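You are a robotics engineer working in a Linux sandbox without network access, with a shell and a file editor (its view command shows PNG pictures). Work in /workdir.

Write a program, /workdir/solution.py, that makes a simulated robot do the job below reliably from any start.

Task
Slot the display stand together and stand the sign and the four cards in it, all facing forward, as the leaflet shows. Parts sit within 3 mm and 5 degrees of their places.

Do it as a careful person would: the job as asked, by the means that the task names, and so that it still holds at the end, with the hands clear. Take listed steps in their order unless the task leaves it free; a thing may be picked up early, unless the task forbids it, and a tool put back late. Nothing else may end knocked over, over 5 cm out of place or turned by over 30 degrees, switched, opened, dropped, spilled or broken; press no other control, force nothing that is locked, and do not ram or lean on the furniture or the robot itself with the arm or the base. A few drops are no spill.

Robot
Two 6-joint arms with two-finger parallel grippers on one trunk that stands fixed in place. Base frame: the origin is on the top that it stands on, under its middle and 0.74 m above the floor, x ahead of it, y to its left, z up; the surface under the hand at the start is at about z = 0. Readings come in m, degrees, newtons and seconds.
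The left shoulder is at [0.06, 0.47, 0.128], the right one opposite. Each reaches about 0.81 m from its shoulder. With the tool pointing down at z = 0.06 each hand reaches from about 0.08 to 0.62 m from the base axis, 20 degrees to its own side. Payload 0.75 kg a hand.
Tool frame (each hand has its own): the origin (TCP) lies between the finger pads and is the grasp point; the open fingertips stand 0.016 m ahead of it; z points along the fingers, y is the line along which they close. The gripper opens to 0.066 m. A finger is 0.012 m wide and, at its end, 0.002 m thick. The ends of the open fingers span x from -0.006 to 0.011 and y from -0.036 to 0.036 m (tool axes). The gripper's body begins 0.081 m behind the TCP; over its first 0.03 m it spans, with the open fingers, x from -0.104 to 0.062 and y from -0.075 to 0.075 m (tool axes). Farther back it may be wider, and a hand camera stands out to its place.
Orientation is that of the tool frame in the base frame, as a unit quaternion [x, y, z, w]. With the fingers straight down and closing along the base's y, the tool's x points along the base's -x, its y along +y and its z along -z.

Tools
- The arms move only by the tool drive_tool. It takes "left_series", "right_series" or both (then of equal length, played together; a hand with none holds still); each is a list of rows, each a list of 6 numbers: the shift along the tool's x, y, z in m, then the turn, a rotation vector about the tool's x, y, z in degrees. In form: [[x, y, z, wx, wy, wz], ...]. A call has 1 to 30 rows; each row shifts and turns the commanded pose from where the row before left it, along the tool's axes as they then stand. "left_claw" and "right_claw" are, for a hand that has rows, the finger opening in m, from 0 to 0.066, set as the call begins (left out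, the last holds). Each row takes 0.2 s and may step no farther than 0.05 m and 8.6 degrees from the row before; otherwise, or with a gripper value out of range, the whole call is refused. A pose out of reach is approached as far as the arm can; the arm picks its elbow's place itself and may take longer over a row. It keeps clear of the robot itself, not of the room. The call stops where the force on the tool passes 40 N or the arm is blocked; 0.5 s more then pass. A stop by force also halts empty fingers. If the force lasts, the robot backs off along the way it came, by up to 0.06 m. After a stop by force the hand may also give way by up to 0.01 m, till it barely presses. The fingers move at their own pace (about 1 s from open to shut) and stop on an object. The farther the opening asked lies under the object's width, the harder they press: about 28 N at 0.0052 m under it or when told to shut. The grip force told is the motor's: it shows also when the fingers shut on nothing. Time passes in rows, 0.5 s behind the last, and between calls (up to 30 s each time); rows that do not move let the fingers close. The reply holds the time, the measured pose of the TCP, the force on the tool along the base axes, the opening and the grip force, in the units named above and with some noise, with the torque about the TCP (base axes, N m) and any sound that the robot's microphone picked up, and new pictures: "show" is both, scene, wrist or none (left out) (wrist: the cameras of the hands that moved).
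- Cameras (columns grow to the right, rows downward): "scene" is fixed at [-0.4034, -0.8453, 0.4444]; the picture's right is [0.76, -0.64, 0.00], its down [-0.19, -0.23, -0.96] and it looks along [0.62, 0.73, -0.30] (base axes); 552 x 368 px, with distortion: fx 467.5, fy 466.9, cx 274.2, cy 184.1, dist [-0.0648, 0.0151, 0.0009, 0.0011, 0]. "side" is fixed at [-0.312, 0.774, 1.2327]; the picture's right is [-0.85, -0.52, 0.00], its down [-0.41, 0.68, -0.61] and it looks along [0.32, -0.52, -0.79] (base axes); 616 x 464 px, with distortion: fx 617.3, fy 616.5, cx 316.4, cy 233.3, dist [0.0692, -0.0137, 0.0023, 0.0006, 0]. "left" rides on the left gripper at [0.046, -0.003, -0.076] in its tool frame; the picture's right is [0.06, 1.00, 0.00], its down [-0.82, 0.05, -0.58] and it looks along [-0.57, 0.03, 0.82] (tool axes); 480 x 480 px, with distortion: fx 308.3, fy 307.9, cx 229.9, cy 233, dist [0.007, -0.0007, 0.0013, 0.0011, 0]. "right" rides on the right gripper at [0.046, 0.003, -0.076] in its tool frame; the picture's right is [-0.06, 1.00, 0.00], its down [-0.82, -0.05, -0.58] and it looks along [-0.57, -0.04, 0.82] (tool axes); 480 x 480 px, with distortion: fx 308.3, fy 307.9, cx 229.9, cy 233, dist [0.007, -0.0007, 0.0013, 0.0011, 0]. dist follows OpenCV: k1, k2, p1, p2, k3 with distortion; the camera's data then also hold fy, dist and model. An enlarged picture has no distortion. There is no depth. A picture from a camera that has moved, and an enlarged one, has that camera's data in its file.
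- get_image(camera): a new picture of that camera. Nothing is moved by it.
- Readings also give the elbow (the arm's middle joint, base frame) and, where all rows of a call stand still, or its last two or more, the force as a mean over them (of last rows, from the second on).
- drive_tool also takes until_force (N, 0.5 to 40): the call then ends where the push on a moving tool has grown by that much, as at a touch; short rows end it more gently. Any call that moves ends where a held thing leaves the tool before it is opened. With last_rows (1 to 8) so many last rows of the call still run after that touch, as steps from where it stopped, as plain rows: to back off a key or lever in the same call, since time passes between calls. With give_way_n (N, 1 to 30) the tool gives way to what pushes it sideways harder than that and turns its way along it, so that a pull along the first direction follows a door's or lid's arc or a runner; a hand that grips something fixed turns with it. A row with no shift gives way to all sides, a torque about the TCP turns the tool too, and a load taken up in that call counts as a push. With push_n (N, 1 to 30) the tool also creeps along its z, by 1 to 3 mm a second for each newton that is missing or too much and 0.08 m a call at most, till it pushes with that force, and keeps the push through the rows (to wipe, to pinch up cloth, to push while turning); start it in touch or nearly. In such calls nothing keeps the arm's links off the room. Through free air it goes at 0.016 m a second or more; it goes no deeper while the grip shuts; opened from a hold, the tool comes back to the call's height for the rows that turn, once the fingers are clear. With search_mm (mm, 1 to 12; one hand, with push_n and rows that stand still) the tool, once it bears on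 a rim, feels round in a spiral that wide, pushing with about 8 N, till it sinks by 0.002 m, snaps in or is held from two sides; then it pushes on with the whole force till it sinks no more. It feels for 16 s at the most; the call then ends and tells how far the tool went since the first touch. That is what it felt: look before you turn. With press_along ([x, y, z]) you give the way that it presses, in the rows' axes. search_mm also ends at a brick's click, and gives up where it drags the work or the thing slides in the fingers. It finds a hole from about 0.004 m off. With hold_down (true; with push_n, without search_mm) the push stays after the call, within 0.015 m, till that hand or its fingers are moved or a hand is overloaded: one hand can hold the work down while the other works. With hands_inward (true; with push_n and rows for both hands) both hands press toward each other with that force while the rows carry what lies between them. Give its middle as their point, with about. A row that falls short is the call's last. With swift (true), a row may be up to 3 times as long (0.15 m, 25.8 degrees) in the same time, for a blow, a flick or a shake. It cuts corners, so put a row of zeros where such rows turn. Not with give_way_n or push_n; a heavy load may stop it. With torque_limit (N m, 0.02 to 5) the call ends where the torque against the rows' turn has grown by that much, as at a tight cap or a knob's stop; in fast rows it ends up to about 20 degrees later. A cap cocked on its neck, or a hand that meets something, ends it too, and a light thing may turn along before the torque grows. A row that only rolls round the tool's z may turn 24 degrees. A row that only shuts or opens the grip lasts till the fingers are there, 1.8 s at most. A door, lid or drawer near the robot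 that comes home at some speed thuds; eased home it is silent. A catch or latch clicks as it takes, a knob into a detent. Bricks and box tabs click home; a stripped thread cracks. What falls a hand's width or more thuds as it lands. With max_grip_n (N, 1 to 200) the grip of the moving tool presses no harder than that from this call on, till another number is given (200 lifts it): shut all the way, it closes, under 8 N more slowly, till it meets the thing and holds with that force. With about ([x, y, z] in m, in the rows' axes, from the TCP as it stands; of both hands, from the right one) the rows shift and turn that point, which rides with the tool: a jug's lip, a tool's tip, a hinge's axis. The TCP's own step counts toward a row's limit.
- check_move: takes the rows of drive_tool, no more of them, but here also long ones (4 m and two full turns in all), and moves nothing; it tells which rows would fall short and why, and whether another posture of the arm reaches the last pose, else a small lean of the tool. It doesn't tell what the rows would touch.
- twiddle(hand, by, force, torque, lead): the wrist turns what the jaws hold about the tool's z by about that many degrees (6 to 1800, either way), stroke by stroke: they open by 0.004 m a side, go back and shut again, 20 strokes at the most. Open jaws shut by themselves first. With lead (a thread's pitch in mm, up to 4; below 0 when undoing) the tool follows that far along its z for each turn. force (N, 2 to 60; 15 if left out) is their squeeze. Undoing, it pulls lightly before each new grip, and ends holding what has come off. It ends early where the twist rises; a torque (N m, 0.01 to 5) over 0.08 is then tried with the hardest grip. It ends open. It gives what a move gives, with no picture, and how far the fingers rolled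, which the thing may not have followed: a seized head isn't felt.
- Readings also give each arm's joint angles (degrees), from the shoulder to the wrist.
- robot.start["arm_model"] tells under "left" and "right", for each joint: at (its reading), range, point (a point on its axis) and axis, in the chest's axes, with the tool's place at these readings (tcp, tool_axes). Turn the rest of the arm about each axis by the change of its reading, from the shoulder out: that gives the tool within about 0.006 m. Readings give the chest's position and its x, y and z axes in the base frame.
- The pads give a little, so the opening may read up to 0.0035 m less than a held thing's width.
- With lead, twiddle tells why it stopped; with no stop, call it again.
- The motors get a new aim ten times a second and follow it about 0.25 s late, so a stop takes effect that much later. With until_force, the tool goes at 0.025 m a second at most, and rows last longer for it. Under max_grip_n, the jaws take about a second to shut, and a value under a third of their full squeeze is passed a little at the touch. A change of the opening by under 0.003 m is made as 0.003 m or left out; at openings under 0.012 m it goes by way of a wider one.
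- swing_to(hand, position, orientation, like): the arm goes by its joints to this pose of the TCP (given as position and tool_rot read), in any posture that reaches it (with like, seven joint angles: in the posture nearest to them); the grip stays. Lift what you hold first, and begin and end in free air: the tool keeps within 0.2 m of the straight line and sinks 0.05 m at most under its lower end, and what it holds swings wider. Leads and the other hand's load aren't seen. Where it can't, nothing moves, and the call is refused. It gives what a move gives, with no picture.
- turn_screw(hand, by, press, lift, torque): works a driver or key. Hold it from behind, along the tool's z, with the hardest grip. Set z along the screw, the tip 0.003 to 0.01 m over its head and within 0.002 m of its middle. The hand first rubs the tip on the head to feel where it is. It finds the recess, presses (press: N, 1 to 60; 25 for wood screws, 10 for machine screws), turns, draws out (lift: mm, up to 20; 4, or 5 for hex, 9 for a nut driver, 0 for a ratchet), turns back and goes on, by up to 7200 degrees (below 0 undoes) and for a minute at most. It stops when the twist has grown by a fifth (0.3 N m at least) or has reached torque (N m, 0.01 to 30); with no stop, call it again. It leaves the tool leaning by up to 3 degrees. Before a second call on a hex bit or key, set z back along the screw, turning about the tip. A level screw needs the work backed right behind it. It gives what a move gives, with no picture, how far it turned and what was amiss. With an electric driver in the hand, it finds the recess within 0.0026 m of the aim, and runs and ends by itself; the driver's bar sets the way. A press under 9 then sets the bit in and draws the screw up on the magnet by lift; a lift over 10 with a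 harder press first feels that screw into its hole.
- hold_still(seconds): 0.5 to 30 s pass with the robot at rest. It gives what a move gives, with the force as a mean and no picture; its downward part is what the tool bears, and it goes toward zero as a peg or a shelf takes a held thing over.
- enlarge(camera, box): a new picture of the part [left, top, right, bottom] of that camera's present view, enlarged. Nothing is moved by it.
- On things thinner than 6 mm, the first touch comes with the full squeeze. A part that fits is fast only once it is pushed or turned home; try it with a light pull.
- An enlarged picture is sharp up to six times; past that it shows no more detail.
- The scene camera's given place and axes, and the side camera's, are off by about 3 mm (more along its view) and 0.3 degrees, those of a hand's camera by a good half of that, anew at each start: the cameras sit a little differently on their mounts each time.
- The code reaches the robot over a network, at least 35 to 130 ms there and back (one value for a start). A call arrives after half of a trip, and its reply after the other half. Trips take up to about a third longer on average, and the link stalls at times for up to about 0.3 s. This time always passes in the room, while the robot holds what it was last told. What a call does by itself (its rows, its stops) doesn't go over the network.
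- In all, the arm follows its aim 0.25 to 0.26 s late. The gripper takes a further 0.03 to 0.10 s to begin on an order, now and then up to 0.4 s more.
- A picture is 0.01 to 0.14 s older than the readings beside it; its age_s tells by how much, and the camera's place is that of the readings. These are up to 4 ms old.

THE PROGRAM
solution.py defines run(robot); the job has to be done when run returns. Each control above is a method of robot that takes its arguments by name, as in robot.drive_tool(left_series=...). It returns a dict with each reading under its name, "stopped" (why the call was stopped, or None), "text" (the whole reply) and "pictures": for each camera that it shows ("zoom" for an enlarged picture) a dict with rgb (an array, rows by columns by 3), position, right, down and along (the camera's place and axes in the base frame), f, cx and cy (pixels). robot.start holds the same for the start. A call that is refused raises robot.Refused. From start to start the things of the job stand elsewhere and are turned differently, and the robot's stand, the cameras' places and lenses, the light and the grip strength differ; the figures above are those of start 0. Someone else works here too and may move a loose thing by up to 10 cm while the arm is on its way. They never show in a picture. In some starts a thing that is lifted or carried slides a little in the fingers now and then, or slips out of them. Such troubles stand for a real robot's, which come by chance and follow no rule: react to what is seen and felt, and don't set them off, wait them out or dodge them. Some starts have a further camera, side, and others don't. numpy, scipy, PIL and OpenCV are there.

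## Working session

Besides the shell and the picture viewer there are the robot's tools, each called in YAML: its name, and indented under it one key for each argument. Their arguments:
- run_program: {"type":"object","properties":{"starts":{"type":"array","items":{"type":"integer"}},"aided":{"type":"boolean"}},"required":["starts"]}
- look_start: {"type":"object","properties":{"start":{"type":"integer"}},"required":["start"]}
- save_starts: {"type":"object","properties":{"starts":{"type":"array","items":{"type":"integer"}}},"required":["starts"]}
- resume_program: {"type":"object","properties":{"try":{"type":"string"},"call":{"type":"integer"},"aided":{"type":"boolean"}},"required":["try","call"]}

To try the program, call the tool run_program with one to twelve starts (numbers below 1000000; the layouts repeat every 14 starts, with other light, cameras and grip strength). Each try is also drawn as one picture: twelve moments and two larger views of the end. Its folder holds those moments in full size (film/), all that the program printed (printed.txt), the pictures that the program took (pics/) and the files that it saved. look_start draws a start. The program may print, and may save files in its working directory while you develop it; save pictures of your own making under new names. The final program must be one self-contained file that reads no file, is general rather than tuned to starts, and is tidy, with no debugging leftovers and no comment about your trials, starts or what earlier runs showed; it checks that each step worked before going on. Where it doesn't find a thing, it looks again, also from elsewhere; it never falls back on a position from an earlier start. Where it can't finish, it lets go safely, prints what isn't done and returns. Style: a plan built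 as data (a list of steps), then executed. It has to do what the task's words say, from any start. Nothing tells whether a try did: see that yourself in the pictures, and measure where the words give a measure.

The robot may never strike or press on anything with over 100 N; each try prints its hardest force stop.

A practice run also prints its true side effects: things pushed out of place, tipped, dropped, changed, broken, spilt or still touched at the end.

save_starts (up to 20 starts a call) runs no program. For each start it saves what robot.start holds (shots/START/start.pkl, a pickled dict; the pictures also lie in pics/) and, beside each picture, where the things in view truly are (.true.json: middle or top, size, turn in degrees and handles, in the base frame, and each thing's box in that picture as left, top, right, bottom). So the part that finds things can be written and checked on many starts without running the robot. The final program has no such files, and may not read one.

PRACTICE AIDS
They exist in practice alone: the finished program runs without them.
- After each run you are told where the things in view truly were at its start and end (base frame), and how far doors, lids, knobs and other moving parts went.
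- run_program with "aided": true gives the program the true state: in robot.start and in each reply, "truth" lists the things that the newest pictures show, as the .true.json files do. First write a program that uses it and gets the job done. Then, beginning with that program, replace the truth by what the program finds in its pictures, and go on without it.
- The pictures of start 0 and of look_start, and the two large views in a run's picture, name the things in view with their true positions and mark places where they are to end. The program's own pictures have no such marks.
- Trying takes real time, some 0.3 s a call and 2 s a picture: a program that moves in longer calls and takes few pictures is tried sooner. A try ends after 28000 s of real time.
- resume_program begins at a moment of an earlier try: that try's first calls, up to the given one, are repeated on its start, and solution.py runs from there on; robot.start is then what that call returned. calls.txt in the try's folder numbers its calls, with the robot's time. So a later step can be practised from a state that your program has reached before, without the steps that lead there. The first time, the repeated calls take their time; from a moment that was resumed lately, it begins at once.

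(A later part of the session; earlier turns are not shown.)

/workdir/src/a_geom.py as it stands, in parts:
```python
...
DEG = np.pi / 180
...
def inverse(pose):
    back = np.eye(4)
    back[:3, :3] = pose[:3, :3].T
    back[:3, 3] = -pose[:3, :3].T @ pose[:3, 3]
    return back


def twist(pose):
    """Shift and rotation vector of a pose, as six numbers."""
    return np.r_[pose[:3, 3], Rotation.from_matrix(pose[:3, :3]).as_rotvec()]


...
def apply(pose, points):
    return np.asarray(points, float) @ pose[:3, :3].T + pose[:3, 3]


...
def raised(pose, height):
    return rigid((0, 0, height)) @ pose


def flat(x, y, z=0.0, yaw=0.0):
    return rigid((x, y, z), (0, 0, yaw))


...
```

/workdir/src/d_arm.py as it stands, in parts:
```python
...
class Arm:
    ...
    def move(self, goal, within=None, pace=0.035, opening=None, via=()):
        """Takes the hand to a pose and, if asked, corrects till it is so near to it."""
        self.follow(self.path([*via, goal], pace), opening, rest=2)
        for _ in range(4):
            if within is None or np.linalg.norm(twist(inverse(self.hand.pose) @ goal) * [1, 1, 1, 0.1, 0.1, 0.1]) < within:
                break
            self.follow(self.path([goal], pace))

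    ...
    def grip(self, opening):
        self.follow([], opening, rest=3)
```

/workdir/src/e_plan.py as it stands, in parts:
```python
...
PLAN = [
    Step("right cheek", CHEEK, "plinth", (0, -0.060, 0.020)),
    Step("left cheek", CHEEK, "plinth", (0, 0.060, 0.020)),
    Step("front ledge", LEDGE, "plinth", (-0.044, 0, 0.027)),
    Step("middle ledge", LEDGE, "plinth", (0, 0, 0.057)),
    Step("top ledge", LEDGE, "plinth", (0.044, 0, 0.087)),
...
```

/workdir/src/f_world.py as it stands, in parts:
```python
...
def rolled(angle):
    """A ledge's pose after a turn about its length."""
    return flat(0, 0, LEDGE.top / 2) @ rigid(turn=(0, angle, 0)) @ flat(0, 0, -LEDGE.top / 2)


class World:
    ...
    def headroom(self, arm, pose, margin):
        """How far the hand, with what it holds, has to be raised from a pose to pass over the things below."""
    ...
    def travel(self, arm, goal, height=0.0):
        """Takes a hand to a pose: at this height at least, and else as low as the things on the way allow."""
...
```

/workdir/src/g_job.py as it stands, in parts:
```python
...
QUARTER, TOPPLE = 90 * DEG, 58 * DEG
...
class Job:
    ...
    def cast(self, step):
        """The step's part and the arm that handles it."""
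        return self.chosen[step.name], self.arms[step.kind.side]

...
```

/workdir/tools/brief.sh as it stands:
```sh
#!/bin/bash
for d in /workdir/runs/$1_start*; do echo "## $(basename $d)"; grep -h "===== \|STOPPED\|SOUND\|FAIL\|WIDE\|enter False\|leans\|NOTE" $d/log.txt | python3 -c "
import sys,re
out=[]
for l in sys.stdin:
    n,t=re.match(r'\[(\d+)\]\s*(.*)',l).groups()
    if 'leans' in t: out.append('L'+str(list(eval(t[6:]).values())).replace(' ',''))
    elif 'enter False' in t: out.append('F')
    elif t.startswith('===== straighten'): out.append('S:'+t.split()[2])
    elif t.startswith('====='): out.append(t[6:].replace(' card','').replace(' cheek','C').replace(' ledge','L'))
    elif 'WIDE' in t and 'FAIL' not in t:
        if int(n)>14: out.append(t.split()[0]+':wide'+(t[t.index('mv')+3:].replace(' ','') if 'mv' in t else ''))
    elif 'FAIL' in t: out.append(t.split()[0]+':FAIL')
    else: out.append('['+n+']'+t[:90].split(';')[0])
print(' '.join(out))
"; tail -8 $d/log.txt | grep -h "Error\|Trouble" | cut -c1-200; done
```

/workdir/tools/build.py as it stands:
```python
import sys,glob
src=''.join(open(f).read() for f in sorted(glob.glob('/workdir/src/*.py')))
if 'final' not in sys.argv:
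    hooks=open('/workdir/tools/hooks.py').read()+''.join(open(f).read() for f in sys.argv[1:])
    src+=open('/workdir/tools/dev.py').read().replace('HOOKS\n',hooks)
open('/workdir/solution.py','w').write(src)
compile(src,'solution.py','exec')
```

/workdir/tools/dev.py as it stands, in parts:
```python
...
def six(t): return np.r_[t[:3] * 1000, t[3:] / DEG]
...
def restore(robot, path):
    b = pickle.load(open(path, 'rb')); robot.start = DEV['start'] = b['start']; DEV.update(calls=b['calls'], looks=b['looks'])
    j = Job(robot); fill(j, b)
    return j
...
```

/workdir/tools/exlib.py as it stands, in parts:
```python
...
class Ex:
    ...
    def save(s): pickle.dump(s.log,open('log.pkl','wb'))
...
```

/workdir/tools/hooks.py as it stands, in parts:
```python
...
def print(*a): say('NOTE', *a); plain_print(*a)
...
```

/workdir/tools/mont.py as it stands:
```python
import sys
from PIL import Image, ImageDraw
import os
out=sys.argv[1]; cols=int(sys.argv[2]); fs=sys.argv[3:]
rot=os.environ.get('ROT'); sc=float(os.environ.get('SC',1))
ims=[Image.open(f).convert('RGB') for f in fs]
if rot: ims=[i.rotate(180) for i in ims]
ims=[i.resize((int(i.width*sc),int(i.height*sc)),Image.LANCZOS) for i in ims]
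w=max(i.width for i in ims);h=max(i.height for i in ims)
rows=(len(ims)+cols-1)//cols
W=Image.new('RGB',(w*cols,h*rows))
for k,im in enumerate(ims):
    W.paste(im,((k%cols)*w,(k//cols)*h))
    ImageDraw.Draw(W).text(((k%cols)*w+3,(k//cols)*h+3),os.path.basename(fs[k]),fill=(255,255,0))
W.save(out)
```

View /workdir/runs/019_start31/look066.jpg

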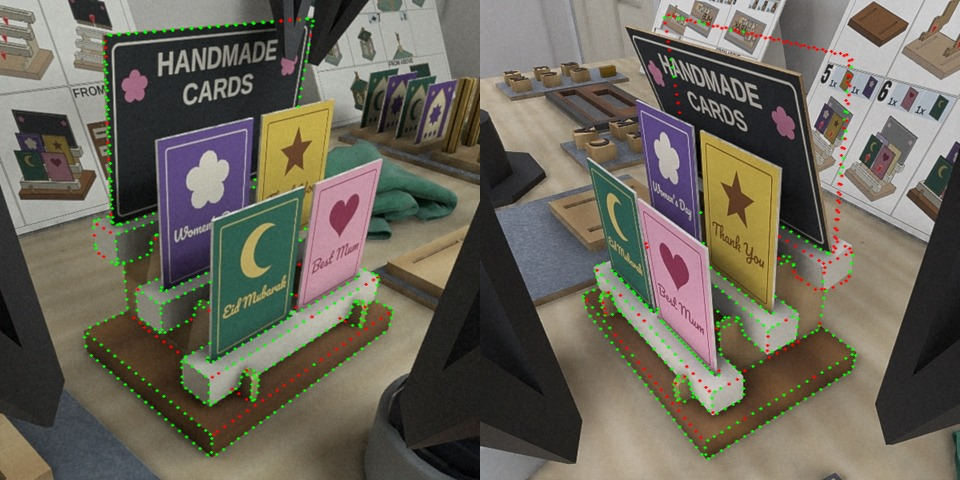

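run_program:
  starts: [5,16,14,38,31]

```text
start 5: the program ran to its end; ended at 568 s after 209 calls; force stops 0; side effects: none; picture: runs/020_start5/film.png
truly, at the start (base frame, m): oak plinth middle [0.174, -0.01, 0.01], turned -87.0 degrees; stepped cheek middle [0.212, 0.268, 0.054], turned -97.0 degrees; stepped cheek middle [0.204, 0.198, 0.054], turned -97.0 degrees; slotted ledge middle [-0.002, 0.262, 0.019], turned -96.0 degrees; slotted ledge middle [0.053, 0.251, 0.019], turned -99.0 degrees; slotted ledge middle [0.108, 0.241, 0.019], turned -95.0 degrees; green stall card middle [0.061, -0.31, 0.061], turned -93.0 degrees; pink stall card middle [-0.003, -0.2, 0.061], turned -93.0 degrees; purple stall card middle [-0.009, -0.306, 0.061], turned -93.0 degrees; yellow stall card middle [0.067, -0.204, 0.061], turned -93.0 degrees; stall sign middle [0.138, -0.261, 0.069], turned -93.0 degrees; lantern post middle [0.305, -0.517, 0.065], turned -90.0 degrees; letter i type block middle [0.377, 0.495, 0.02], turned -98.0 degrees; letter b type block middle [0.377, 0.429, 0.02], turned -96.0 degrees; brass wedge middle [0.441, 0.495, 0.018], turned -95.0 degrees; purple lantern panel middle [0.356, -0.545, 0.057], turned -90.0 degrees
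truly, at the end (base frame, m): oak plinth middle [0.174, -0.01, 0.01], turned -87.0 degrees; stepped cheek middle [0.171, 0.049, 0.054], turned -87.0 degrees; stepped cheek middle [0.177, -0.07, 0.054], turned -87.0 degrees; slotted ledge middle [-0.002, 0.262, 0.019], turned -96.0 degrees; slotted ledge middle [0.192, 0.227, 0.033], turned -65.0 degrees; slotted ledge middle [0.131, -0.013, 0.038], turned -87.0 degrees; green stall card middle [0.061, -0.31, 0.061], turned -93.0 degrees; pink stall card middle [-0.003, -0.2, 0.061], turned -93.0 degrees; purple stall card middle [-0.009, -0.306, 0.061], turned -93.0 degrees; yellow stall card middle [0.067, -0.204, 0.061], turned -93.0 degrees; stall sign middle [0.138, -0.261, 0.069], turned -93.0 degrees; stand parts board middle [0.129, 0.242, 0.01], turned -97.0 degrees; stall card rack middle [0.066, -0.257, 0.01], turned -93.0 degrees; crescent type block middle [0.249, 0.429, 0.02], turned -86.0 degrees; letter a type block middle [0.313, 0.429, 0.02], turned -93.0 degrees; letter b type block middle [0.377, 0.429, 0.02], turned -96.0 degrees
middle ledge, attempt 1: the left arm was stopped: stopped in row 8 (left hand): the held thing left the tool; the commanded pose is now the measured one
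middle ledge, attempt 2: the middle ledge is not where it was
middle ledge, attempt 3: the middle ledge was not gripped
middle ledge, attempt 4: the middle ledge was not gripped
middle ledge, attempt 5: the middle ledge is not where it was
middle ledge, attempt 6: the middle ledge was not gripped
middle ledge, attempt 7: the middle ledge was not gripped
Stopped: the middle ledge could not be fitted
Not done: middle ledge, top ledge, sign, purple card, yellow card, green card, pink card

start 16: the program ran to its end; ended at 533 s after 381 calls; force stops 0; side effects: none; picture: runs/020_start16/film.png
truly, at the start (base frame, m): oak plinth middle [0.14, 0.015, 0.01], turned -96.0 degrees; stepped cheek middle [0.211, 0.293, 0.054], turned -86.0 degrees; stepped cheek middle [0.216, 0.223, 0.054], turned -86.0 degrees; slotted ledge middle [0.002, 0.248, 0.019], turned -85.0 degrees; slotted ledge middle [0.058, 0.247, 0.019], turned -88.0 degrees; slotted ledge middle [0.114, 0.247, 0.019], turned -85.0 degrees; green stall card middle [0.07, -0.305, 0.061], turned -92.0 degrees; pink stall card middle [0.004, -0.197, 0.061], turned -92.0 degrees; purple stall card middle [0.0, -0.303, 0.061], turned -92.0 degrees; yellow stall card middle [0.074, -0.199, 0.061], turned -92.0 degrees; stall sign middle [0.146, -0.255, 0.069], turned -92.0 degrees; green t-shirt middle [0.304, -0.292, 0.023], its own corners (two of the hem, then the upper outer ends) [[0.215, -0.312, 0.002], [0.285, -0.371, 0.015], [0.359, -0.38, 0.011], [0.269, -0.191, 0.001]], the middle of its top edge [0.411, -0.325, 0.014], 24% lying open; lantern post middle [0.305, -0.517, 0.065], turned -90.0 degrees; lantern post middle [0.25, -0.517, 0.065], turned -90.0 degrees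; purple lantern panel middle [0.356, -0.545, 0.057], turned -90.0 degrees; green lantern panel middle [0.39, -0.545, 0.057], turned -90.0 degrees
truly, at the end (base frame, m): oak plinth middle [0.14, 0.015, 0.01], turned -96.0 degrees; stepped cheek middle [0.146, 0.074, 0.054], turned -96.0 degrees; stepped cheek middle [0.134, -0.045, 0.054], turned -96.0 degrees; slotted ledge middle [0.184, 0.011, 0.098], turned -96.0 degrees; slotted ledge middle [0.14, 0.015, 0.068], turned -96.0 degrees; slotted ledge middle [0.097, 0.019, 0.038], turned -96.0 degrees; green stall card middle [0.101, 0.06, 0.09], turned -96.0 degrees; pink stall card middle [0.092, -0.022, 0.09], turned -96.0 degrees; purple stall card middle [0.144, 0.056, 0.12], turned -96.0 degrees; yellow stall card middle [0.136, -0.026, 0.12], turned -96.0 degrees; stall sign middle [0.185, 0.01, 0.158], turned -96.0 degrees; stall card rack middle [0.073, -0.253, 0.01], turned -92.0 degrees; stand parts board middle [0.134, 0.253, 0.01], turned -86.0 degrees; green t-shirt middle [0.304, -0.292, 0.023], its own corners (two of the hem, then the upper outer ends) [[0.215, -0.312, 0.002], [0.285, -0.371, 0.015], [0.359, -0.38, 0.011], [0.269, -0.191, 0.001]], the middle of its top edge [0.411, -0.325, 0.014], 24% lying open; lantern post middle [0.25, -0.517, 0.065], turned -90.0 degrees; crescent type block middle [0.249, 0.429, 0.02], turned -86.0 degrees
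The stand is together, with the sign and the four cards in it.

start 14: the program ran to its end; ended at 85 s after 43 calls; force stops 0; side effects: none; picture: runs/020_start14/film.png
truly, at the start (base frame, m): oak plinth middle [0.183, -0.013, 0.01], turned -104.0 degrees; stepped cheek middle [0.191, 0.271, 0.054], turned -87.0 degrees; stepped cheek middle [0.195, 0.201, 0.054], turned -87.0 degrees; slotted ledge middle [-0.019, 0.23, 0.019], turned -86.0 degrees; slotted ledge middle [0.037, 0.228, 0.019], turned -89.0 degrees; slotted ledge middle [0.093, 0.227, 0.019], turned -86.0 degrees; green stall card middle [0.077, -0.311, 0.061], turned -96.0 degrees; pink stall card middle [0.019, -0.198, 0.061], turned -96.0 degrees; purple stall card middle [0.008, -0.304, 0.061], turned -96.0 degrees; yellow stall card middle [0.089, -0.206, 0.061], turned -96.0 degrees; stall sign middle [0.156, -0.267, 0.069], turned -96.0 degrees; letter i type block middle [0.377, 0.495, 0.02], turned -98.0 degrees; letter b type block middle [0.377, 0.429, 0.02], turned -96.0 degrees; brass wedge middle [0.441, 0.495, 0.018], turned -95.0 degrees; lantern post middle [0.305, -0.517, 0.065], turned -90.0 degrees; lantern post middle [0.25, -0.517, 0.065], turned -90.0 degrees
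truly, at the end (base frame, m): oak plinth middle [0.183, -0.013, 0.01], turned -104.0 degrees; stepped cheek middle [0.191, 0.271, 0.054], turned -87.0 degrees; stepped cheek middle [0.168, -0.072, 0.054], turned -104.0 degrees; slotted ledge middle [-0.019, 0.23, 0.019], turned -86.0 degrees; slotted ledge middle [0.037, 0.228, 0.019], turned -89.0 degrees; slotted ledge middle [0.093, 0.227, 0.019], turned -86.0 degrees; green stall card middle [0.077, -0.311, 0.061], turned -96.0 degrees; pink stall card middle [0.019, -0.198, 0.061], turned -96.0 degrees; purple stall card middle [0.008, -0.304, 0.061], turned -96.0 degrees; yellow stall card middle [0.089, -0.206, 0.061], turned -96.0 degrees; stall sign middle [0.156, -0.267, 0.069], turned -96.0 degrees; stall card rack middle [0.085, -0.259, 0.01], turned -96.0 degrees; green t-shirt middle [0.304, -0.292, 0.023], its own corners (two of the hem, then the upper outer ends) [[0.215, -0.312, 0.002], [0.285, -0.371, 0.015], [0.359, -0.38, 0.011], [0.269, -0.191, 0.001]], the middle of its top edge [0.411, -0.325, 0.014], 24% lying open; display stand leaflet middle [0.51, -0.065, 0.133], turned -93.0 degrees; stand parts board middle [0.113, 0.232, 0.01], turned -87.0 degrees; lantern post middle [0.25, -0.517, 0.065], turned -90.0 degrees
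left cheek, attempt 1: the left arm does not reach so far
left cheek, attempt 2: the left arm does not reach so far
left cheek, attempt 3: the left arm does not reach so far
left cheek, attempt 4: the left arm does not reach so far
left cheek, attempt 5: the left arm does not reach so far
left cheek, attempt 6: the left arm does not reach so far
left cheek, attempt 7: the left arm does not reach so far
left cheek, attempt 8: the left arm does not reach so far
left cheek, attempt 9: the left arm does not reach so far
Stopped: the left arm does not reach so far
Not done: left cheek, front ledge, middle ledge, top ledge, sign, purple card, yellow card, green card, pink card

start 38: the program ran to its end; ended at 559 s after 399 calls; force stops 0; side effects: none; picture: runs/020_start38/film.png
truly, at the start (base frame, m): oak plinth middle [0.165, -0.002, 0.01], turned -86.0 degrees; stepped cheek middle [0.212, 0.28, 0.054], turned -88.0 degrees; stepped cheek middle [0.215, 0.21, 0.054], turned -88.0 degrees; slotted ledge middle [0.001, 0.242, 0.019], turned -87.0 degrees; slotted ledge middle [0.058, 0.24, 0.019], turned -90.0 degrees; slotted ledge middle [0.114, 0.238, 0.019], turned -87.0 degrees; green stall card middle [0.097, -0.293, 0.061], turned -88.0 degrees; pink stall card middle [0.025, -0.189, 0.061], turned -88.0 degrees; purple stall card middle [0.027, -0.295, 0.061], turned -88.0 degrees; yellow stall card middle [0.095, -0.188, 0.061], turned -88.0 degrees; stall sign middle [0.169, -0.239, 0.069], turned -88.0 degrees; display stand leaflet middle [0.546, -0.118, 0.133], turned -92.0 degrees; green t-shirt middle [0.304, -0.292, 0.023], its own corners (two of the hem, then the upper outer ends) [[0.215, -0.312, 0.002], [0.285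, -0.371, 0.015], [0.359, -0.38, 0.011], [0.269, -0.191, 0.001]], the middle of its top edge [0.411, -0.325, 0.014], 24% lying open; lantern post middle [0.305, -0.517, 0.065], turned -90.0 degrees; lantern post middle [0.25, -0.517, 0.065], turned -90.0 degrees; stand parts board middle [0.134, 0.243, 0.01], turned -88.0 degrees
truly, at the end (base frame, m): oak plinth middle [0.165, -0.001, 0.01], turned -86.0 degrees; stepped cheek middle [0.161, 0.059, 0.054], turned -86.0 degrees; stepped cheek middle [0.169, -0.061, 0.054], turned -86.0 degrees; slotted ledge middle [0.209, 0.002, 0.098], turned -86.0 degrees; slotted ledge middle [0.165, -0.001, 0.068], turned -86.0 degrees; slotted ledge middle [0.121, -0.004, 0.038], turned -86.0 degrees; green stall card middle [0.117, 0.037, 0.09], turned -86.0 degrees; pink stall card middle [0.123, -0.045, 0.09], turned -86.0 degrees; purple stall card middle [0.162, 0.04, 0.12], turned -86.0 degrees; yellow stall card middle [0.168, -0.042, 0.12], turned -86.0 degrees; stall sign middle [0.208, 0.002, 0.158], turned -86.0 degrees; stall card rack middle [0.097, -0.242, 0.01], turned -88.0 degrees; stand parts board middle [0.134, 0.243, 0.01], turned -88.0 degrees; green t-shirt middle [0.304, -0.292, 0.023], its own corners (two of the hem, then the upper outer ends) [[0.215, -0.312, 0.002], [0.285, -0.371, 0.015], [0.359, -0.38, 0.011], [0.269, -0.191, 0.001]], the middle of its top edge [0.411, -0.325, 0.014], 24% lying open; crescent type block middle [0.249, 0.429, 0.02], turned -86.0 degrees; letter a type block middle [0.249, 0.495, 0.02], turned 82.0 degrees
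The stand is together, with the sign and the four cards in it.

start 31: the program ran to its end; ended at 595 s after 410 calls; force stops 0; side effects: none; picture: runs/020_start31/film.png
truly, at the start (base frame, m): oak plinth middle [0.179, 0.002, 0.01], turned -87.0 degrees; stepped cheek middle [0.191, 0.281, 0.054], turned -86.0 degrees; stepped cheek middle [0.195, 0.211, 0.054], turned -86.0 degrees; slotted ledge middle [-0.019, 0.236, 0.019], turned -85.0 degrees; slotted ledge middle [0.038, 0.236, 0.019], turned -88.0 degrees; slotted ledge middle [0.094, 0.235, 0.019], turned -85.0 degrees; green stall card middle [0.072, -0.312, 0.061], turned -93.0 degrees; pink stall card middle [0.007, -0.202, 0.061], turned -93.0 degrees; purple stall card middle [0.002, -0.308, 0.061], turned -93.0 degrees; yellow stall card middle [0.077, -0.206, 0.061], turned -93.0 degrees; stall sign middle [0.148, -0.262, 0.069], turned -93.0 degrees; lantern post middle [0.305, -0.517, 0.065], turned -90.0 degrees; lantern post middle [0.25, -0.517, 0.065], turned -90.0 degrees; purple lantern panel middle [0.356, -0.545, 0.057], turned -90.0 degrees; lantern post middle [0.305, -0.573, 0.065], turned -90.0 degrees; green lantern panel middle [0.39, -0.545, 0.057], turned -90.0 degrees
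truly, at the end (base frame, m): oak plinth middle [0.179, 0.002, 0.01], turned -87.0 degrees; stepped cheek middle [0.176, 0.061, 0.054], turned -87.0 degrees; stepped cheek middle [0.182, -0.058, 0.054], turned -87.0 degrees; slotted ledge middle [0.223, 0.004, 0.098], turned -87.0 degrees; slotted ledge middle [0.179, 0.002, 0.068], turned -87.0 degrees; slotted ledge middle [0.135, 0.0, 0.038], turned -87.0 degrees; green stall card middle [0.132, 0.04, 0.09], turned -87.0 degrees; pink stall card middle [0.137, -0.041, 0.09], turned -87.0 degrees; purple stall card middle [0.176, 0.042, 0.12], turned -87.0 degrees; yellow stall card middle [0.181, -0.039, 0.12], turned -87.0 degrees; stall sign middle [0.224, 0.003, 0.158], turned -87.0 degrees; stall card rack middle [0.076, -0.259, 0.01], turned -93.0 degrees; stand parts board middle [0.113, 0.241, 0.01], turned -86.0 degrees; green t-shirt middle [0.304, -0.292, 0.023], its own corners (two of the hem, then the upper outer ends) [[0.215, -0.312, 0.002], [0.285, -0.371, 0.015], [0.359, -0.38, 0.011], [0.269, -0.191, 0.001]], the middle of its top edge [0.411, -0.325, 0.014], 24% lying open; lantern post middle [0.25, -0.517, 0.065], turned -90.0 degrees; crescent type block middle [0.249, 0.429, 0.02], turned -86.0 degrees
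The stand is together, with the sign and the four cards in it.
```

```bash
cd /workdir && tools/brief.sh 020 | cut -c1-900; grep -n "middle ledge" -A400 runs/020_start5/log.txt | grep -v "  move\|line_up\|lower" | cut -c1-200 | head -70; grep -B12 -m1 "NOTE" runs/020_start14/log.txt | cut -c1-200
```

```text
## 020_start14
rightC leftC [43]NOTE left cheek, attempt 1: the left arm does not reach so far recover [43]NOTE left cheek, attempt 2: the left arm does not reach so far recover [43]NOTE left cheek, attempt 3: the left arm does not reach so far recover [43]NOTE left cheek, attempt 4: the left arm does not reach so far recover [43]NOTE left cheek, attempt 5: the left arm does not reach so far recover [43]NOTE left cheek, attempt 6: the left arm does not reach so far recover [43]NOTE left cheek, attempt 7: the left arm does not reach so far recover [43]NOTE left cheek, attempt 8: the left arm does not reach so far recover [43]NOTE left cheek, attempt 9: the left arm does not reach so far [43]NOTE Stopped: the left arm does not reach so far [43]NOTE Not done: left cheek, front ledge, middle ledge, top ledge, sign, purple card, yellow
## 020_start16
rightC leftC frontL middleL topL F sign purple yellow green pink finish look61:wide[-1.0,1.0,0.7,0.2,3.9,-0.7] L[1.1,5.6,0.3,0.3,2.6] S:pink L[1.2,5.8,0.4,0.3,0.4] S:purple L[1.3,0.4,0.4,0.3,0.3] [381]NOTE The stand is together, with the sign and the four cards in it.
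## 020_start31
rightC leftC frontL middleL topL sign purple yellow green look49:wide[0.8,-0.8,-5.6,-0.4,-0.2,-0.2] F pink finish L[-1.7,0.1,0.6,-0.3,0.2] S:sign L[2.4,0.3,0.5,-0.3,-0.3] S:sign L[-2.4,0.4,0.4,-0.3,-0.3] S:sign L[1.3,0.4,0.3,-0.4,-0.5] [410]NOTE The stand is together, with the sign and the four cards in it.
## 020_start38
rightC leftC frontL middleL topL sign look34:wide[2.3,-0.6,3.2,-0.0,0.1,0.2] purple yellow green pink finish L[5.1,-0.2,-4.6,-0.2,0.1] S:yellow look67:wide[-0.5,0.1,1.2,0.2,0.5,-0.3] L[5.2,0.4,0.7,-0.2,-0.2] S:sign L[-0.9,0.4,0.6,-0.3,-0.3] [399]NOTE The stand is together, with the sign and the four cards in it.
## 020_start5
rightC leftC frontL middleL [120]STOPPED stopped in row 8 (left hand): the held thing left the tool [120]NOTE middle ledge, attempt 1: the left arm was stopped: stopped in row 8 (left hand): the  recover FINDL [127]NOTE middle ledge, attempt 2: the middle ledge is not where it was recover FINDL [137]NOTE middle ledge, attempt 3: the middle ledge was not gripped recover FINDL [148]NOTE middle ledge, attempt 4: the middle ledge was not gripped recover FINDL look31:FAIL [155]NOTE middle ledge, attempt 5: the middle ledge is not where it was recover FINDL [164]NOTE middle ledge, attempt 6: the middle ledge was not gripped recover FINDL [177]NOTE middle ledge, attempt 7: the middle ledge was not gripped recover FINDL turn -90.0 recover FINDL turn 180.0 [209]NOTE Stopped: the middle ledge could not be fitted [209]NOTE Not done: middle ledge, top ledge, sign, purple card, yellow card, green car
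100:[111] ===== middle ledge
102-[113]   grip 0.066 0.066 0.1
103-[114] look23 OK 1.3s z2=4 plin:73/31 chee:48/12 ledg:72/48 *ledg:57/164 ledg:81/123 mv [0.3, 0.1, 0.2, 0.2, 0.0, 0.0]
107-[118]   grip 0 0.0246 29.0
109-[120] STOPPED stopped in row 8 (left hand): the held thing left the tool; the commanded pose is now the measured one
110:[120] NOTE middle ledge, attempt 1: the left arm was stopped: stopped in row 8 (left hand): the held thing left the tool; the commanded pose is now the measured one
111-[120] ===== recover
112-[121]   grip 0.038 0.038 0.1
114-[122] ===== FIND ledge
116-[124]   grip 0.066 0.066 0.1
117-[125]   hunt [131.1, -6.3, 43.4, -0.4, 3.0, 2.2] 30s
118-[125] look24 OK 0.9s z2=7 plin:70/59 chee:66/36 chee:68/55 ledg:83/16 *ledg:77/80 ledg:72/62 sign:40/27 yell:65/21 gree:64/19 pink:71/19 purp:65/20 mv [-0.5, -0.4, -1.2, -0.1, 0.3, -0.0]
120-[127] look25 OK 1.0s z2=36 plin:75/46 chee:61/37 ledg:84/27 *ledg:55/151 sign:42/36 yell:62/41 gree:60/27 mv [-1.1, -6.9, -9.3, -1.7, -0.7, 0.0]
121:[127] NOTE middle ledge, attempt 2: the middle ledge is not where it was
122-[127] ===== recover
124-[128] ===== FIND ledge
126-[130]   hunt [131.7, 12.4, 50.3, 0.6, 4.3, 2.2] 33s
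127-[130] look26 OK 0.8s z2=4 plin:67/56 chee:63/36 chee:69/55 ledg:78/10 *ledg:71/86 ledg:70/65 sign:42/30 yell:64/23 gree:65/20 pink:69/22 purp:63/21 mv [-0.1, -0.0, 0.3, 0.1, 0.5, 0.0]
129-[132] look27 OK 1.2s z2=13 plin:81/66 chee:60/49 chee:52/73 ledg:92/31 *ledg:46/159 sign:36/31 yell:50/40 gree:57/23 mv [0.1, -0.6, 0.1, -0.4, -0.5, 0.2]
133-[137]   grip 0 0.0 20.4
134:[137] NOTE middle ledge, attempt 3: the middle ledge was not gripped
135-[137] ===== recover
136-[138]   grip 0.038 0.038 0.2
138-[139] ===== FIND ledge
140-[141]   grip 0.066 0.066 0.1
141-[142]   hunt [131.7, 12.7, 51.0, 0.8, 5.5, 2.2] 33s
142-[142] look28 OK 0.8s z2=2 plin:67/57 chee:67/38 chee:65/51 ledg:77/9 *ledg:72/85 ledg:70/64 sign:41/23 yell:63/22 gree:65/20 pink:77/17 purp:66/21 mv [-0.1, 0.1, 0.1, 0.0, 0.2, -0.0]
144-[144] look29 OK 1.6s z2=7 plin:83/67 chee:64/49 chee:50/64 ledg:94/30 *ledg:46/164 sign:36/31 yell:54/40 gree:60/21 mv [-0.1, -0.4, 0.2, -0.5, -0.5, 0.2]
148-[148]   grip 0 0.0 21.7
149:[148] NOTE middle ledge, attempt 4: the middle ledge was not gripped
150-[148] ===== recover
151-[149]   grip 0.038 0.038 0.1
153-[150] ===== FIND ledge
155-[152]   grip 0.066 0.066 0.0
156-[153]   hunt [131.7, -7.0, 41.7, -0.8, 2.9, 2.4] 34s
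157-[153] look30 OK 0.9s z2=2 plin:63/57 chee:67/39 chee:66/53 ledg:85/16 *ledg:78/79 ledg:69/63 sign:42/29 yell:64/23 gree:60/20 pink:75/18 purp:61/21 mv [-0.4, -0.0, -0.3, -0.0, 0.5, -0.0]
159-[155] look31 FAIL 1.3s z2=16 plin:81/66 chee:63/51 chee:80/27 ledg:95/26 *ledg:40/166 sign:39/30 yell:43/37 gree:57/20 mv [0.4, 0.0, 2.5, 1.0, 0.0, 0.0]
160:[155] NOTE middle ledge, attempt 5: the middle ledge is not where it was
161-[155] ===== recover
163-[156] ===== FIND ledge
165-[158]   hunt [131.8, 11.8, 50.1, 0.6, 4.9, 2.3] 28s
166-[158] look32 OK 0.7s z2=1 plin:67/57 chee:67/38 chee:66/54 ledg:80/9 *ledg:72/85 ledg:70/61 sign:39/29 yell:65/23 gree:64/20 pink:76/18 purp:62/21 mv [-0.2, 0.3, 0.5, 0.1, 0.6, -0.0]
168-[160] look33 OK 1.7s z2=5 plin:85/65 chee:65/49 chee:51/67 ledg:96/30 *ledg:44/164 sign:41/29 yell:56/39 gree:55/21 mv [0.0, 0.8, 1.2, -0.2, -0.3, 0.1]
172-[164]   grip 0 0.0 20.2
173:[164] NOTE middle ledge, attempt 6: the middle ledge was not gripped
174-[164] ===== recover
175-[165]   grip 0.038 0.038 0.1
177-[166] ===== FIND ledge
179-[168]   grip 0.066 0.066 0.2
180-[169]   hunt [131.9, 12.0, 50.5, 0.6, 4.4, 2.3] 25s
181-[169] look34 OK 0.7s z2=1 plin:66/57 chee:67/38 chee:69/51 ledg:86/10 *ledg:71/85 ledg:71/62 sign:44/29 yell:64/22 gree:64/20 pink:78/21 purp:64/21 mv [-0.2, 0.4, 0.5, 0.0, 0.5, -0.0]
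183-[171] look35 OK 1.2s z2=4 plin:83/65 chee:61/52 chee:52/71 ledg:96/31 *ledg:45/165 sign:40/29 yell:55/38 gree:55/21 mv [-0.1, -0.4, -0.7, -0.3, -0.6, 0.1]
187-[177]   grip 0 0.0 22.3
188:[177] NOTE middle ledge, attempt 7: the middle ledge was not gripped
189-[177] ===== recover
190-[178]   grip 0.038 0.038 0.1
192-[179] ===== FIND ledge
194-[181]   grip 0.066 0.066 0.0
195-[182]   hunt [86.2, 141.6, 21.5, 3.9, -90.4, -3.9] 30s
196-[182] look36 OK 0.9s z2=1 plin:68/57 chee:68/40 chee:65/54 ledg:74/73 *ledg:77/70 ledg:69/62 sign:42/29 yell:63/23 gree:66/20 pink:77/17 purp:64/21 mv [0.2, 0.2, -0.0, -0.0, 0.0, -0.3]
198-[184] look37 OK 1.4s z2=10 plin:68/52 chee:60/15 chee:59/27 ledg:65/106 *ledg:58/91 ledg:89/18 mv [0.0, 0.6, 0.2, 0.2, -0.3, 0.0]
202-[190]   grip 0 0.0214 29.5
204-[191] ===== turn -90.0
206-[193]   grip 0.038 0.0384 0.0
208-[194] ===== recover
210-[195] ===== FIND ledge
212-[197]   grip 0.066 0.066 0.0
213-[198]   hunt [189.2, 227.2, 47.8, -38.8, 170.4, 3.7] 13s
214-[198] look38 OK 0.9s z2=4 plin:73/45 chee:57/35 chee:56/35 ledg:68/55 *ledg:80/32 ledg:69/116 sign:46/26 yell:56/20 gree:42/13 pink:48/20 purp:47/17 mv [0.5, -0.5, -1.1, 0.1, -0.8, 0.0]
216-[200] look39 OK 0.9s z2=10 plin:84/26 chee:66/32 *ledg:52/71 mv [-0.0, -3.1, 5.5, 1.2, 0.3, 0.5]
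[32]   line_up [-0.5, 0.2, 0.0, 0.0, 0.1, -0.1] z 1.7
[33]   lower [0.8, -1.4, 1.1, -0.2, 0.5, 0.1] goal z 17.0
[35]   line_up [0.1, 0.3, -0.0, 0.1, -0.0, 0.0] z -4.4
[36]   lower [-0.7, 0.5, -0.6, 0.5, 0.9, -0.0] goal z 16.0
[39] look11 OK 1.0s z2=3 *plin:81/242 *chee:68/179 yell:92/11 mv [-0.1, 0.0, -0.4, 0.2, -0.1, 0.0]
[39]   offset [0.4, -0.4, 0.8, -0.1, -0.1, -0.1] inhand [-0.3, -0.2, 0.1, -0.1, 0.3, 0.1]
[39]   enter True
[40]   grip 0.032 0.0317 0.1
[41]   move left [193.2, -77.4, 140.2] err [0.0, -0.2, -2.0, 0.0, 0.1, 0.2]
[43] look12 OK 0.3s z2=8 *plin:80/335 *chee:66/250 sign:68/14 yell:94/12 mv [0.2, -0.4, 0.2, 0.1, -0.1, -0.0]
[43]   offset [0.0, -0.5, 0.3, 0.1, -0.1, 0.0]
[43] ===== left cheek
[43] NOTE left cheek, attempt 1: the left arm does not reach so far
```

```bash
cd /workdir && d=runs/020_start5; python3 tools/mont.py scratch/m.png 3 $d/look024.jpg $d/look036.jpg $d/look037.jpg $d/look038.jpg $d/look039.jpg; sed -n 196,240p $d/log.txt | cut -c1-160 | grep -v look; ls $d/film
```

```text
[183]   move left [75.3, 141.0, 68.3] err [-0.8, -0.8, 0.3, -0.2, -0.2, -0.2]
[185]   move left [74.8, 141.3, 62.4] err [-0.5, -0.8, -0.6, 0.2, -0.0, -0.1]
[186]   move left [74.8, 141.3, 56.4] err [0.1, 1.7, -0.1, -0.4, 0.2, 0.2]
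[189]   move left [74.8, 141.3, 30.4] err [-0.1, -0.9, -0.1, 0.2, 0.2, -0.1]
[190]   grip 0 0.0214 29.5
[191]   move left [74.2, 140.4, 56.2] err [-0.2, 0.1, 0.0, -0.0, 0.1, 0.0]
[191] ===== turn -90.0
[192]   move left [217.9, 234.5, 51.3] err [1.4, -0.2, 3.5, 0.7, 0.4, 0.1]
[193]   grip 0.038 0.0384 0.0
[194]   move left [253.8, 252.1, 75.7] err [-0.6, -0.5, 1.1, 0.6, -0.3, 0.5]
[194] ===== recover
[195]   move left [253.0, 251.1, 117.5] err [0.8, 2.9, 1.2, 0.9, -0.1, -0.1]
[195] ===== FIND ledge
[196]   move left [60.0, 330.0, 260.0] err [1.1, 1.0, -1.1, -0.2, -1.1, -0.7]
[197]   grip 0.066 0.066 0.0
[198]   hunt [189.2, 227.2, 47.8, -38.8, 170.4, 3.7] 13s
[199]   move left [189.5, 226.3, 85.2] err [-0.6, 0.5, -3.3, 0.2, -0.9, -0.1]
[201]   move left [190.7, 224.7, 74.6] err [-0.2, 0.5, -1.2, 0.1, -0.1, -0.0]
[202]   move left [190.7, 224.7, 68.6] err [-0.3, 0.4, 0.3, 0.1, -0.2, 0.0]
[203]   move left [190.7, 224.7, 42.6] err [-0.4, 0.3, -0.7, 0.1, -0.1, -0.2]
[204]   grip 0 0.0216 28.8
[205]   move left [191.0, 224.5, 68.0] err [-0.9, -0.4, -1.4, 0.1, -0.4, 0.1]
[205] ===== turn 180.0
[206]   move left [217.2, 234.9, 51.1] err [1.0, 1.4, 2.2, 0.6, 0.6, -0.4]
[207]   grip 0.038 0.0377 0.1
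[208]   move left [254.7, 253.2, 75.0] err [-0.3, -0.4, -0.1, 0.3, 0.3, 0.3]
[209]   move left [254.7, 252.9, 117.3] err [0.8, 4.0, 1.2, 0.7, 0.5, -0.8]
[209] NOTE Stopped: the middle ledge could not be fitted
[209] NOTE Not done: middle ledge, top ledge, sign, purple card, yellow card, green card, pink card
[209] left errors [-0.25 -0.39 -0.16  1.65 -0.46 -0.81] mount [ 0.31 -0.88  0.07 -0.00  0.06  0.04] bias [-0.06  0.25  0.09 -0.39 -0.18  0.54  0.01  0.32  0.36 
[209] right errors [ 1.02  0.57 -0.71 -3.44 -0.27 -2.34] mount [ 2.12  0.51 -1.98  0.13  0.10  0.03] bias [-0.43  0.18 -0.25  0.23 -0.16 -0.44  0.05  0.11  0.02
00_0s.png
01_24s.png
02_47s.png
03_71s.png
04_90s.png
05_116s.png
06_139s.png
07_173s.png
08_227s.png
09_335s.png
10_453s.png
11_568s.png
```

View /workdir/scratch/m.png

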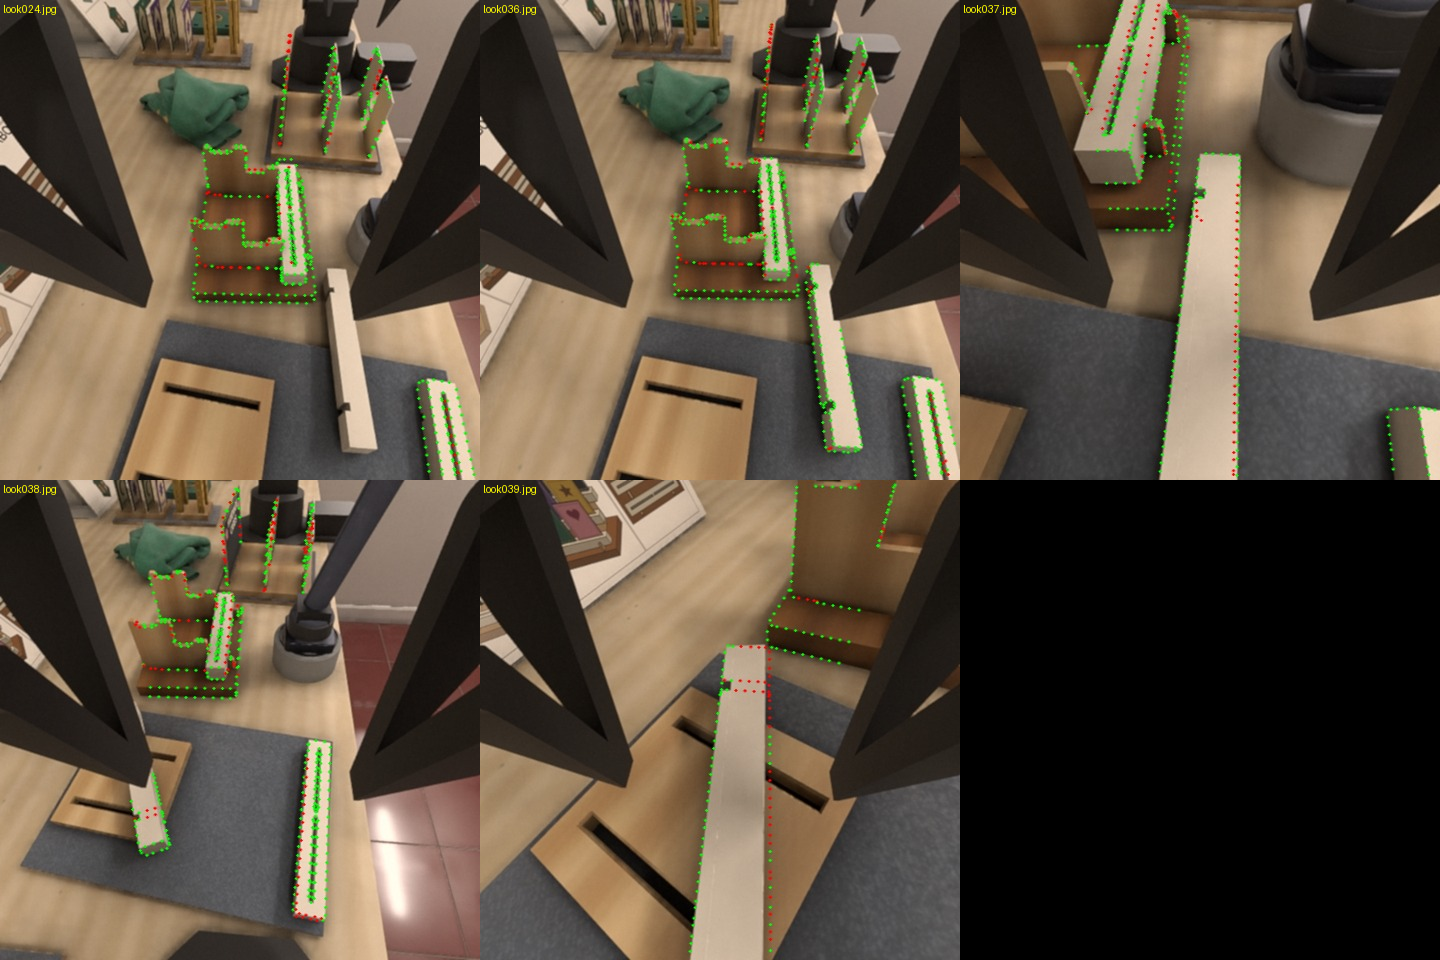

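```bash
cd /workdir && mkdir -p exp && cat > exp/turn1.py <<'E'
def run(robot):
    j = restore(robot, '/workdir/runs/020_start5/snap0191.pkl'); step = PLAN[3]; world = j.world; part, arm = j.cast(step); n = [0]
    def pic():
        a = robot.get_image(camera='left')['pictures']['left']['rgb'][::-1, ::-1]
        b = robot.enlarge(camera='right', box=[200, 40, 320, 160])['pictures']['zoom']['rgb'][::-1, ::-1]
        Image.fromarray(np.concatenate([a, cv2.resize(b, (480, 480))], 0)).save(f'x{n[0]}.jpg'); n[0] += 1
    roll = j.roll(step); way = 1
    spot = flat(*world.groups["board"].pose[:3, 3], 25 * DEG)
    pose = spot @ rolled(roll + way * TOPPLE) @ inverse(part.local)
    world.travel(arm, raised(pose, world.headroom(arm, pose, 0.005))); pic()
    print(six(twist(inverse(spot) @ part.pose)), apply(part.pose, part.shape.points)[:, 2].min())
    arm.grip(step.kind.release); pic()
    for k in range(3):
        arm.move(arm.hand.pose @ flat(0, 0, -0.009), pace=0.008); pic()
E
python3 tools/build.py exp/turn1.py
```

```text
(no output)
```

resume_program:
  try: "020_start5"
  call: 191

```text
start 5: the program ran to its end; ended at 526 s after 15 calls; force stops 0; side effects: none; picture: runs/021_start5/film.png
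truly, at the start (base frame, m): oak plinth middle [0.174, -0.01, 0.01], turned -87.0 degrees; stepped cheek middle [0.212, 0.268, 0.054], turned -97.0 degrees; stepped cheek middle [0.204, 0.198, 0.054], turned -97.0 degrees; slotted ledge middle [-0.002, 0.262, 0.019], turned -96.0 degrees; slotted ledge middle [0.053, 0.251, 0.019], turned -99.0 degrees; slotted ledge middle [0.108, 0.241, 0.019], turned -95.0 degrees; green stall card middle [0.061, -0.31, 0.061], turned -93.0 degrees; pink stall card middle [-0.003, -0.2, 0.061], turned -93.0 degrees; purple stall card middle [-0.009, -0.306, 0.061], turned -93.0 degrees; yellow stall card middle [0.067, -0.204, 0.061], turned -93.0 degrees; stall sign middle [0.138, -0.261, 0.069], turned -93.0 degrees; lantern post middle [0.305, -0.517, 0.065], turned -90.0 degrees; letter i type block middle [0.377, 0.495, 0.02], turned -98.0 degrees; letter b type block middle [0.377, 0.429, 0.02], turned -96.0 degrees; brass wedge middle [0.441, 0.495, 0.018], turned -95.0 degrees; purple lantern panel middle [0.356, -0.545, 0.057], turned -90.0 degrees
truly, at the end (base frame, m): oak plinth middle [0.174, -0.01, 0.01], turned -87.0 degrees; stepped cheek middle [0.171, 0.049, 0.054], turned -87.0 degrees; stepped cheek middle [0.177, -0.07, 0.054], turned -87.0 degrees; slotted ledge middle [-0.002, 0.262, 0.019], turned -96.0 degrees; slotted ledge middle [0.191, 0.226, 0.033], turned -65.0 degrees; slotted ledge middle [0.131, -0.013, 0.038], turned -87.0 degrees; green stall card middle [0.061, -0.31, 0.061], turned -93.0 degrees; pink stall card middle [-0.003, -0.2, 0.061], turned -93.0 degrees; purple stall card middle [-0.009, -0.306, 0.061], turned -93.0 degrees; yellow stall card middle [0.067, -0.204, 0.061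], turned -93.0 degrees; stall sign middle [0.138, -0.261, 0.069], turned -93.0 degrees; stand parts board middle [0.129, 0.242, 0.01], turned -97.0 degrees; crescent type block middle [0.249, 0.429, 0.02], turned -86.0 degrees; stall card rack middle [0.066, -0.257, 0.01], turned -93.0 degrees; letter a type block middle [0.313, 0.429, 0.02], turned -93.0 degrees; letter b type block middle [0.377, 0.429, 0.02], turned -96.0 degrees
[  3.51   0.77  14.98  -0.05 -31.39   0.08] 0.028515412745776018
```

```bash
cd /workdir && d=runs/021_start5; SC=0.7 python3 tools/mont.py scratch/m.png 5 $d/x?.jpg
```

```text
(no output)
```

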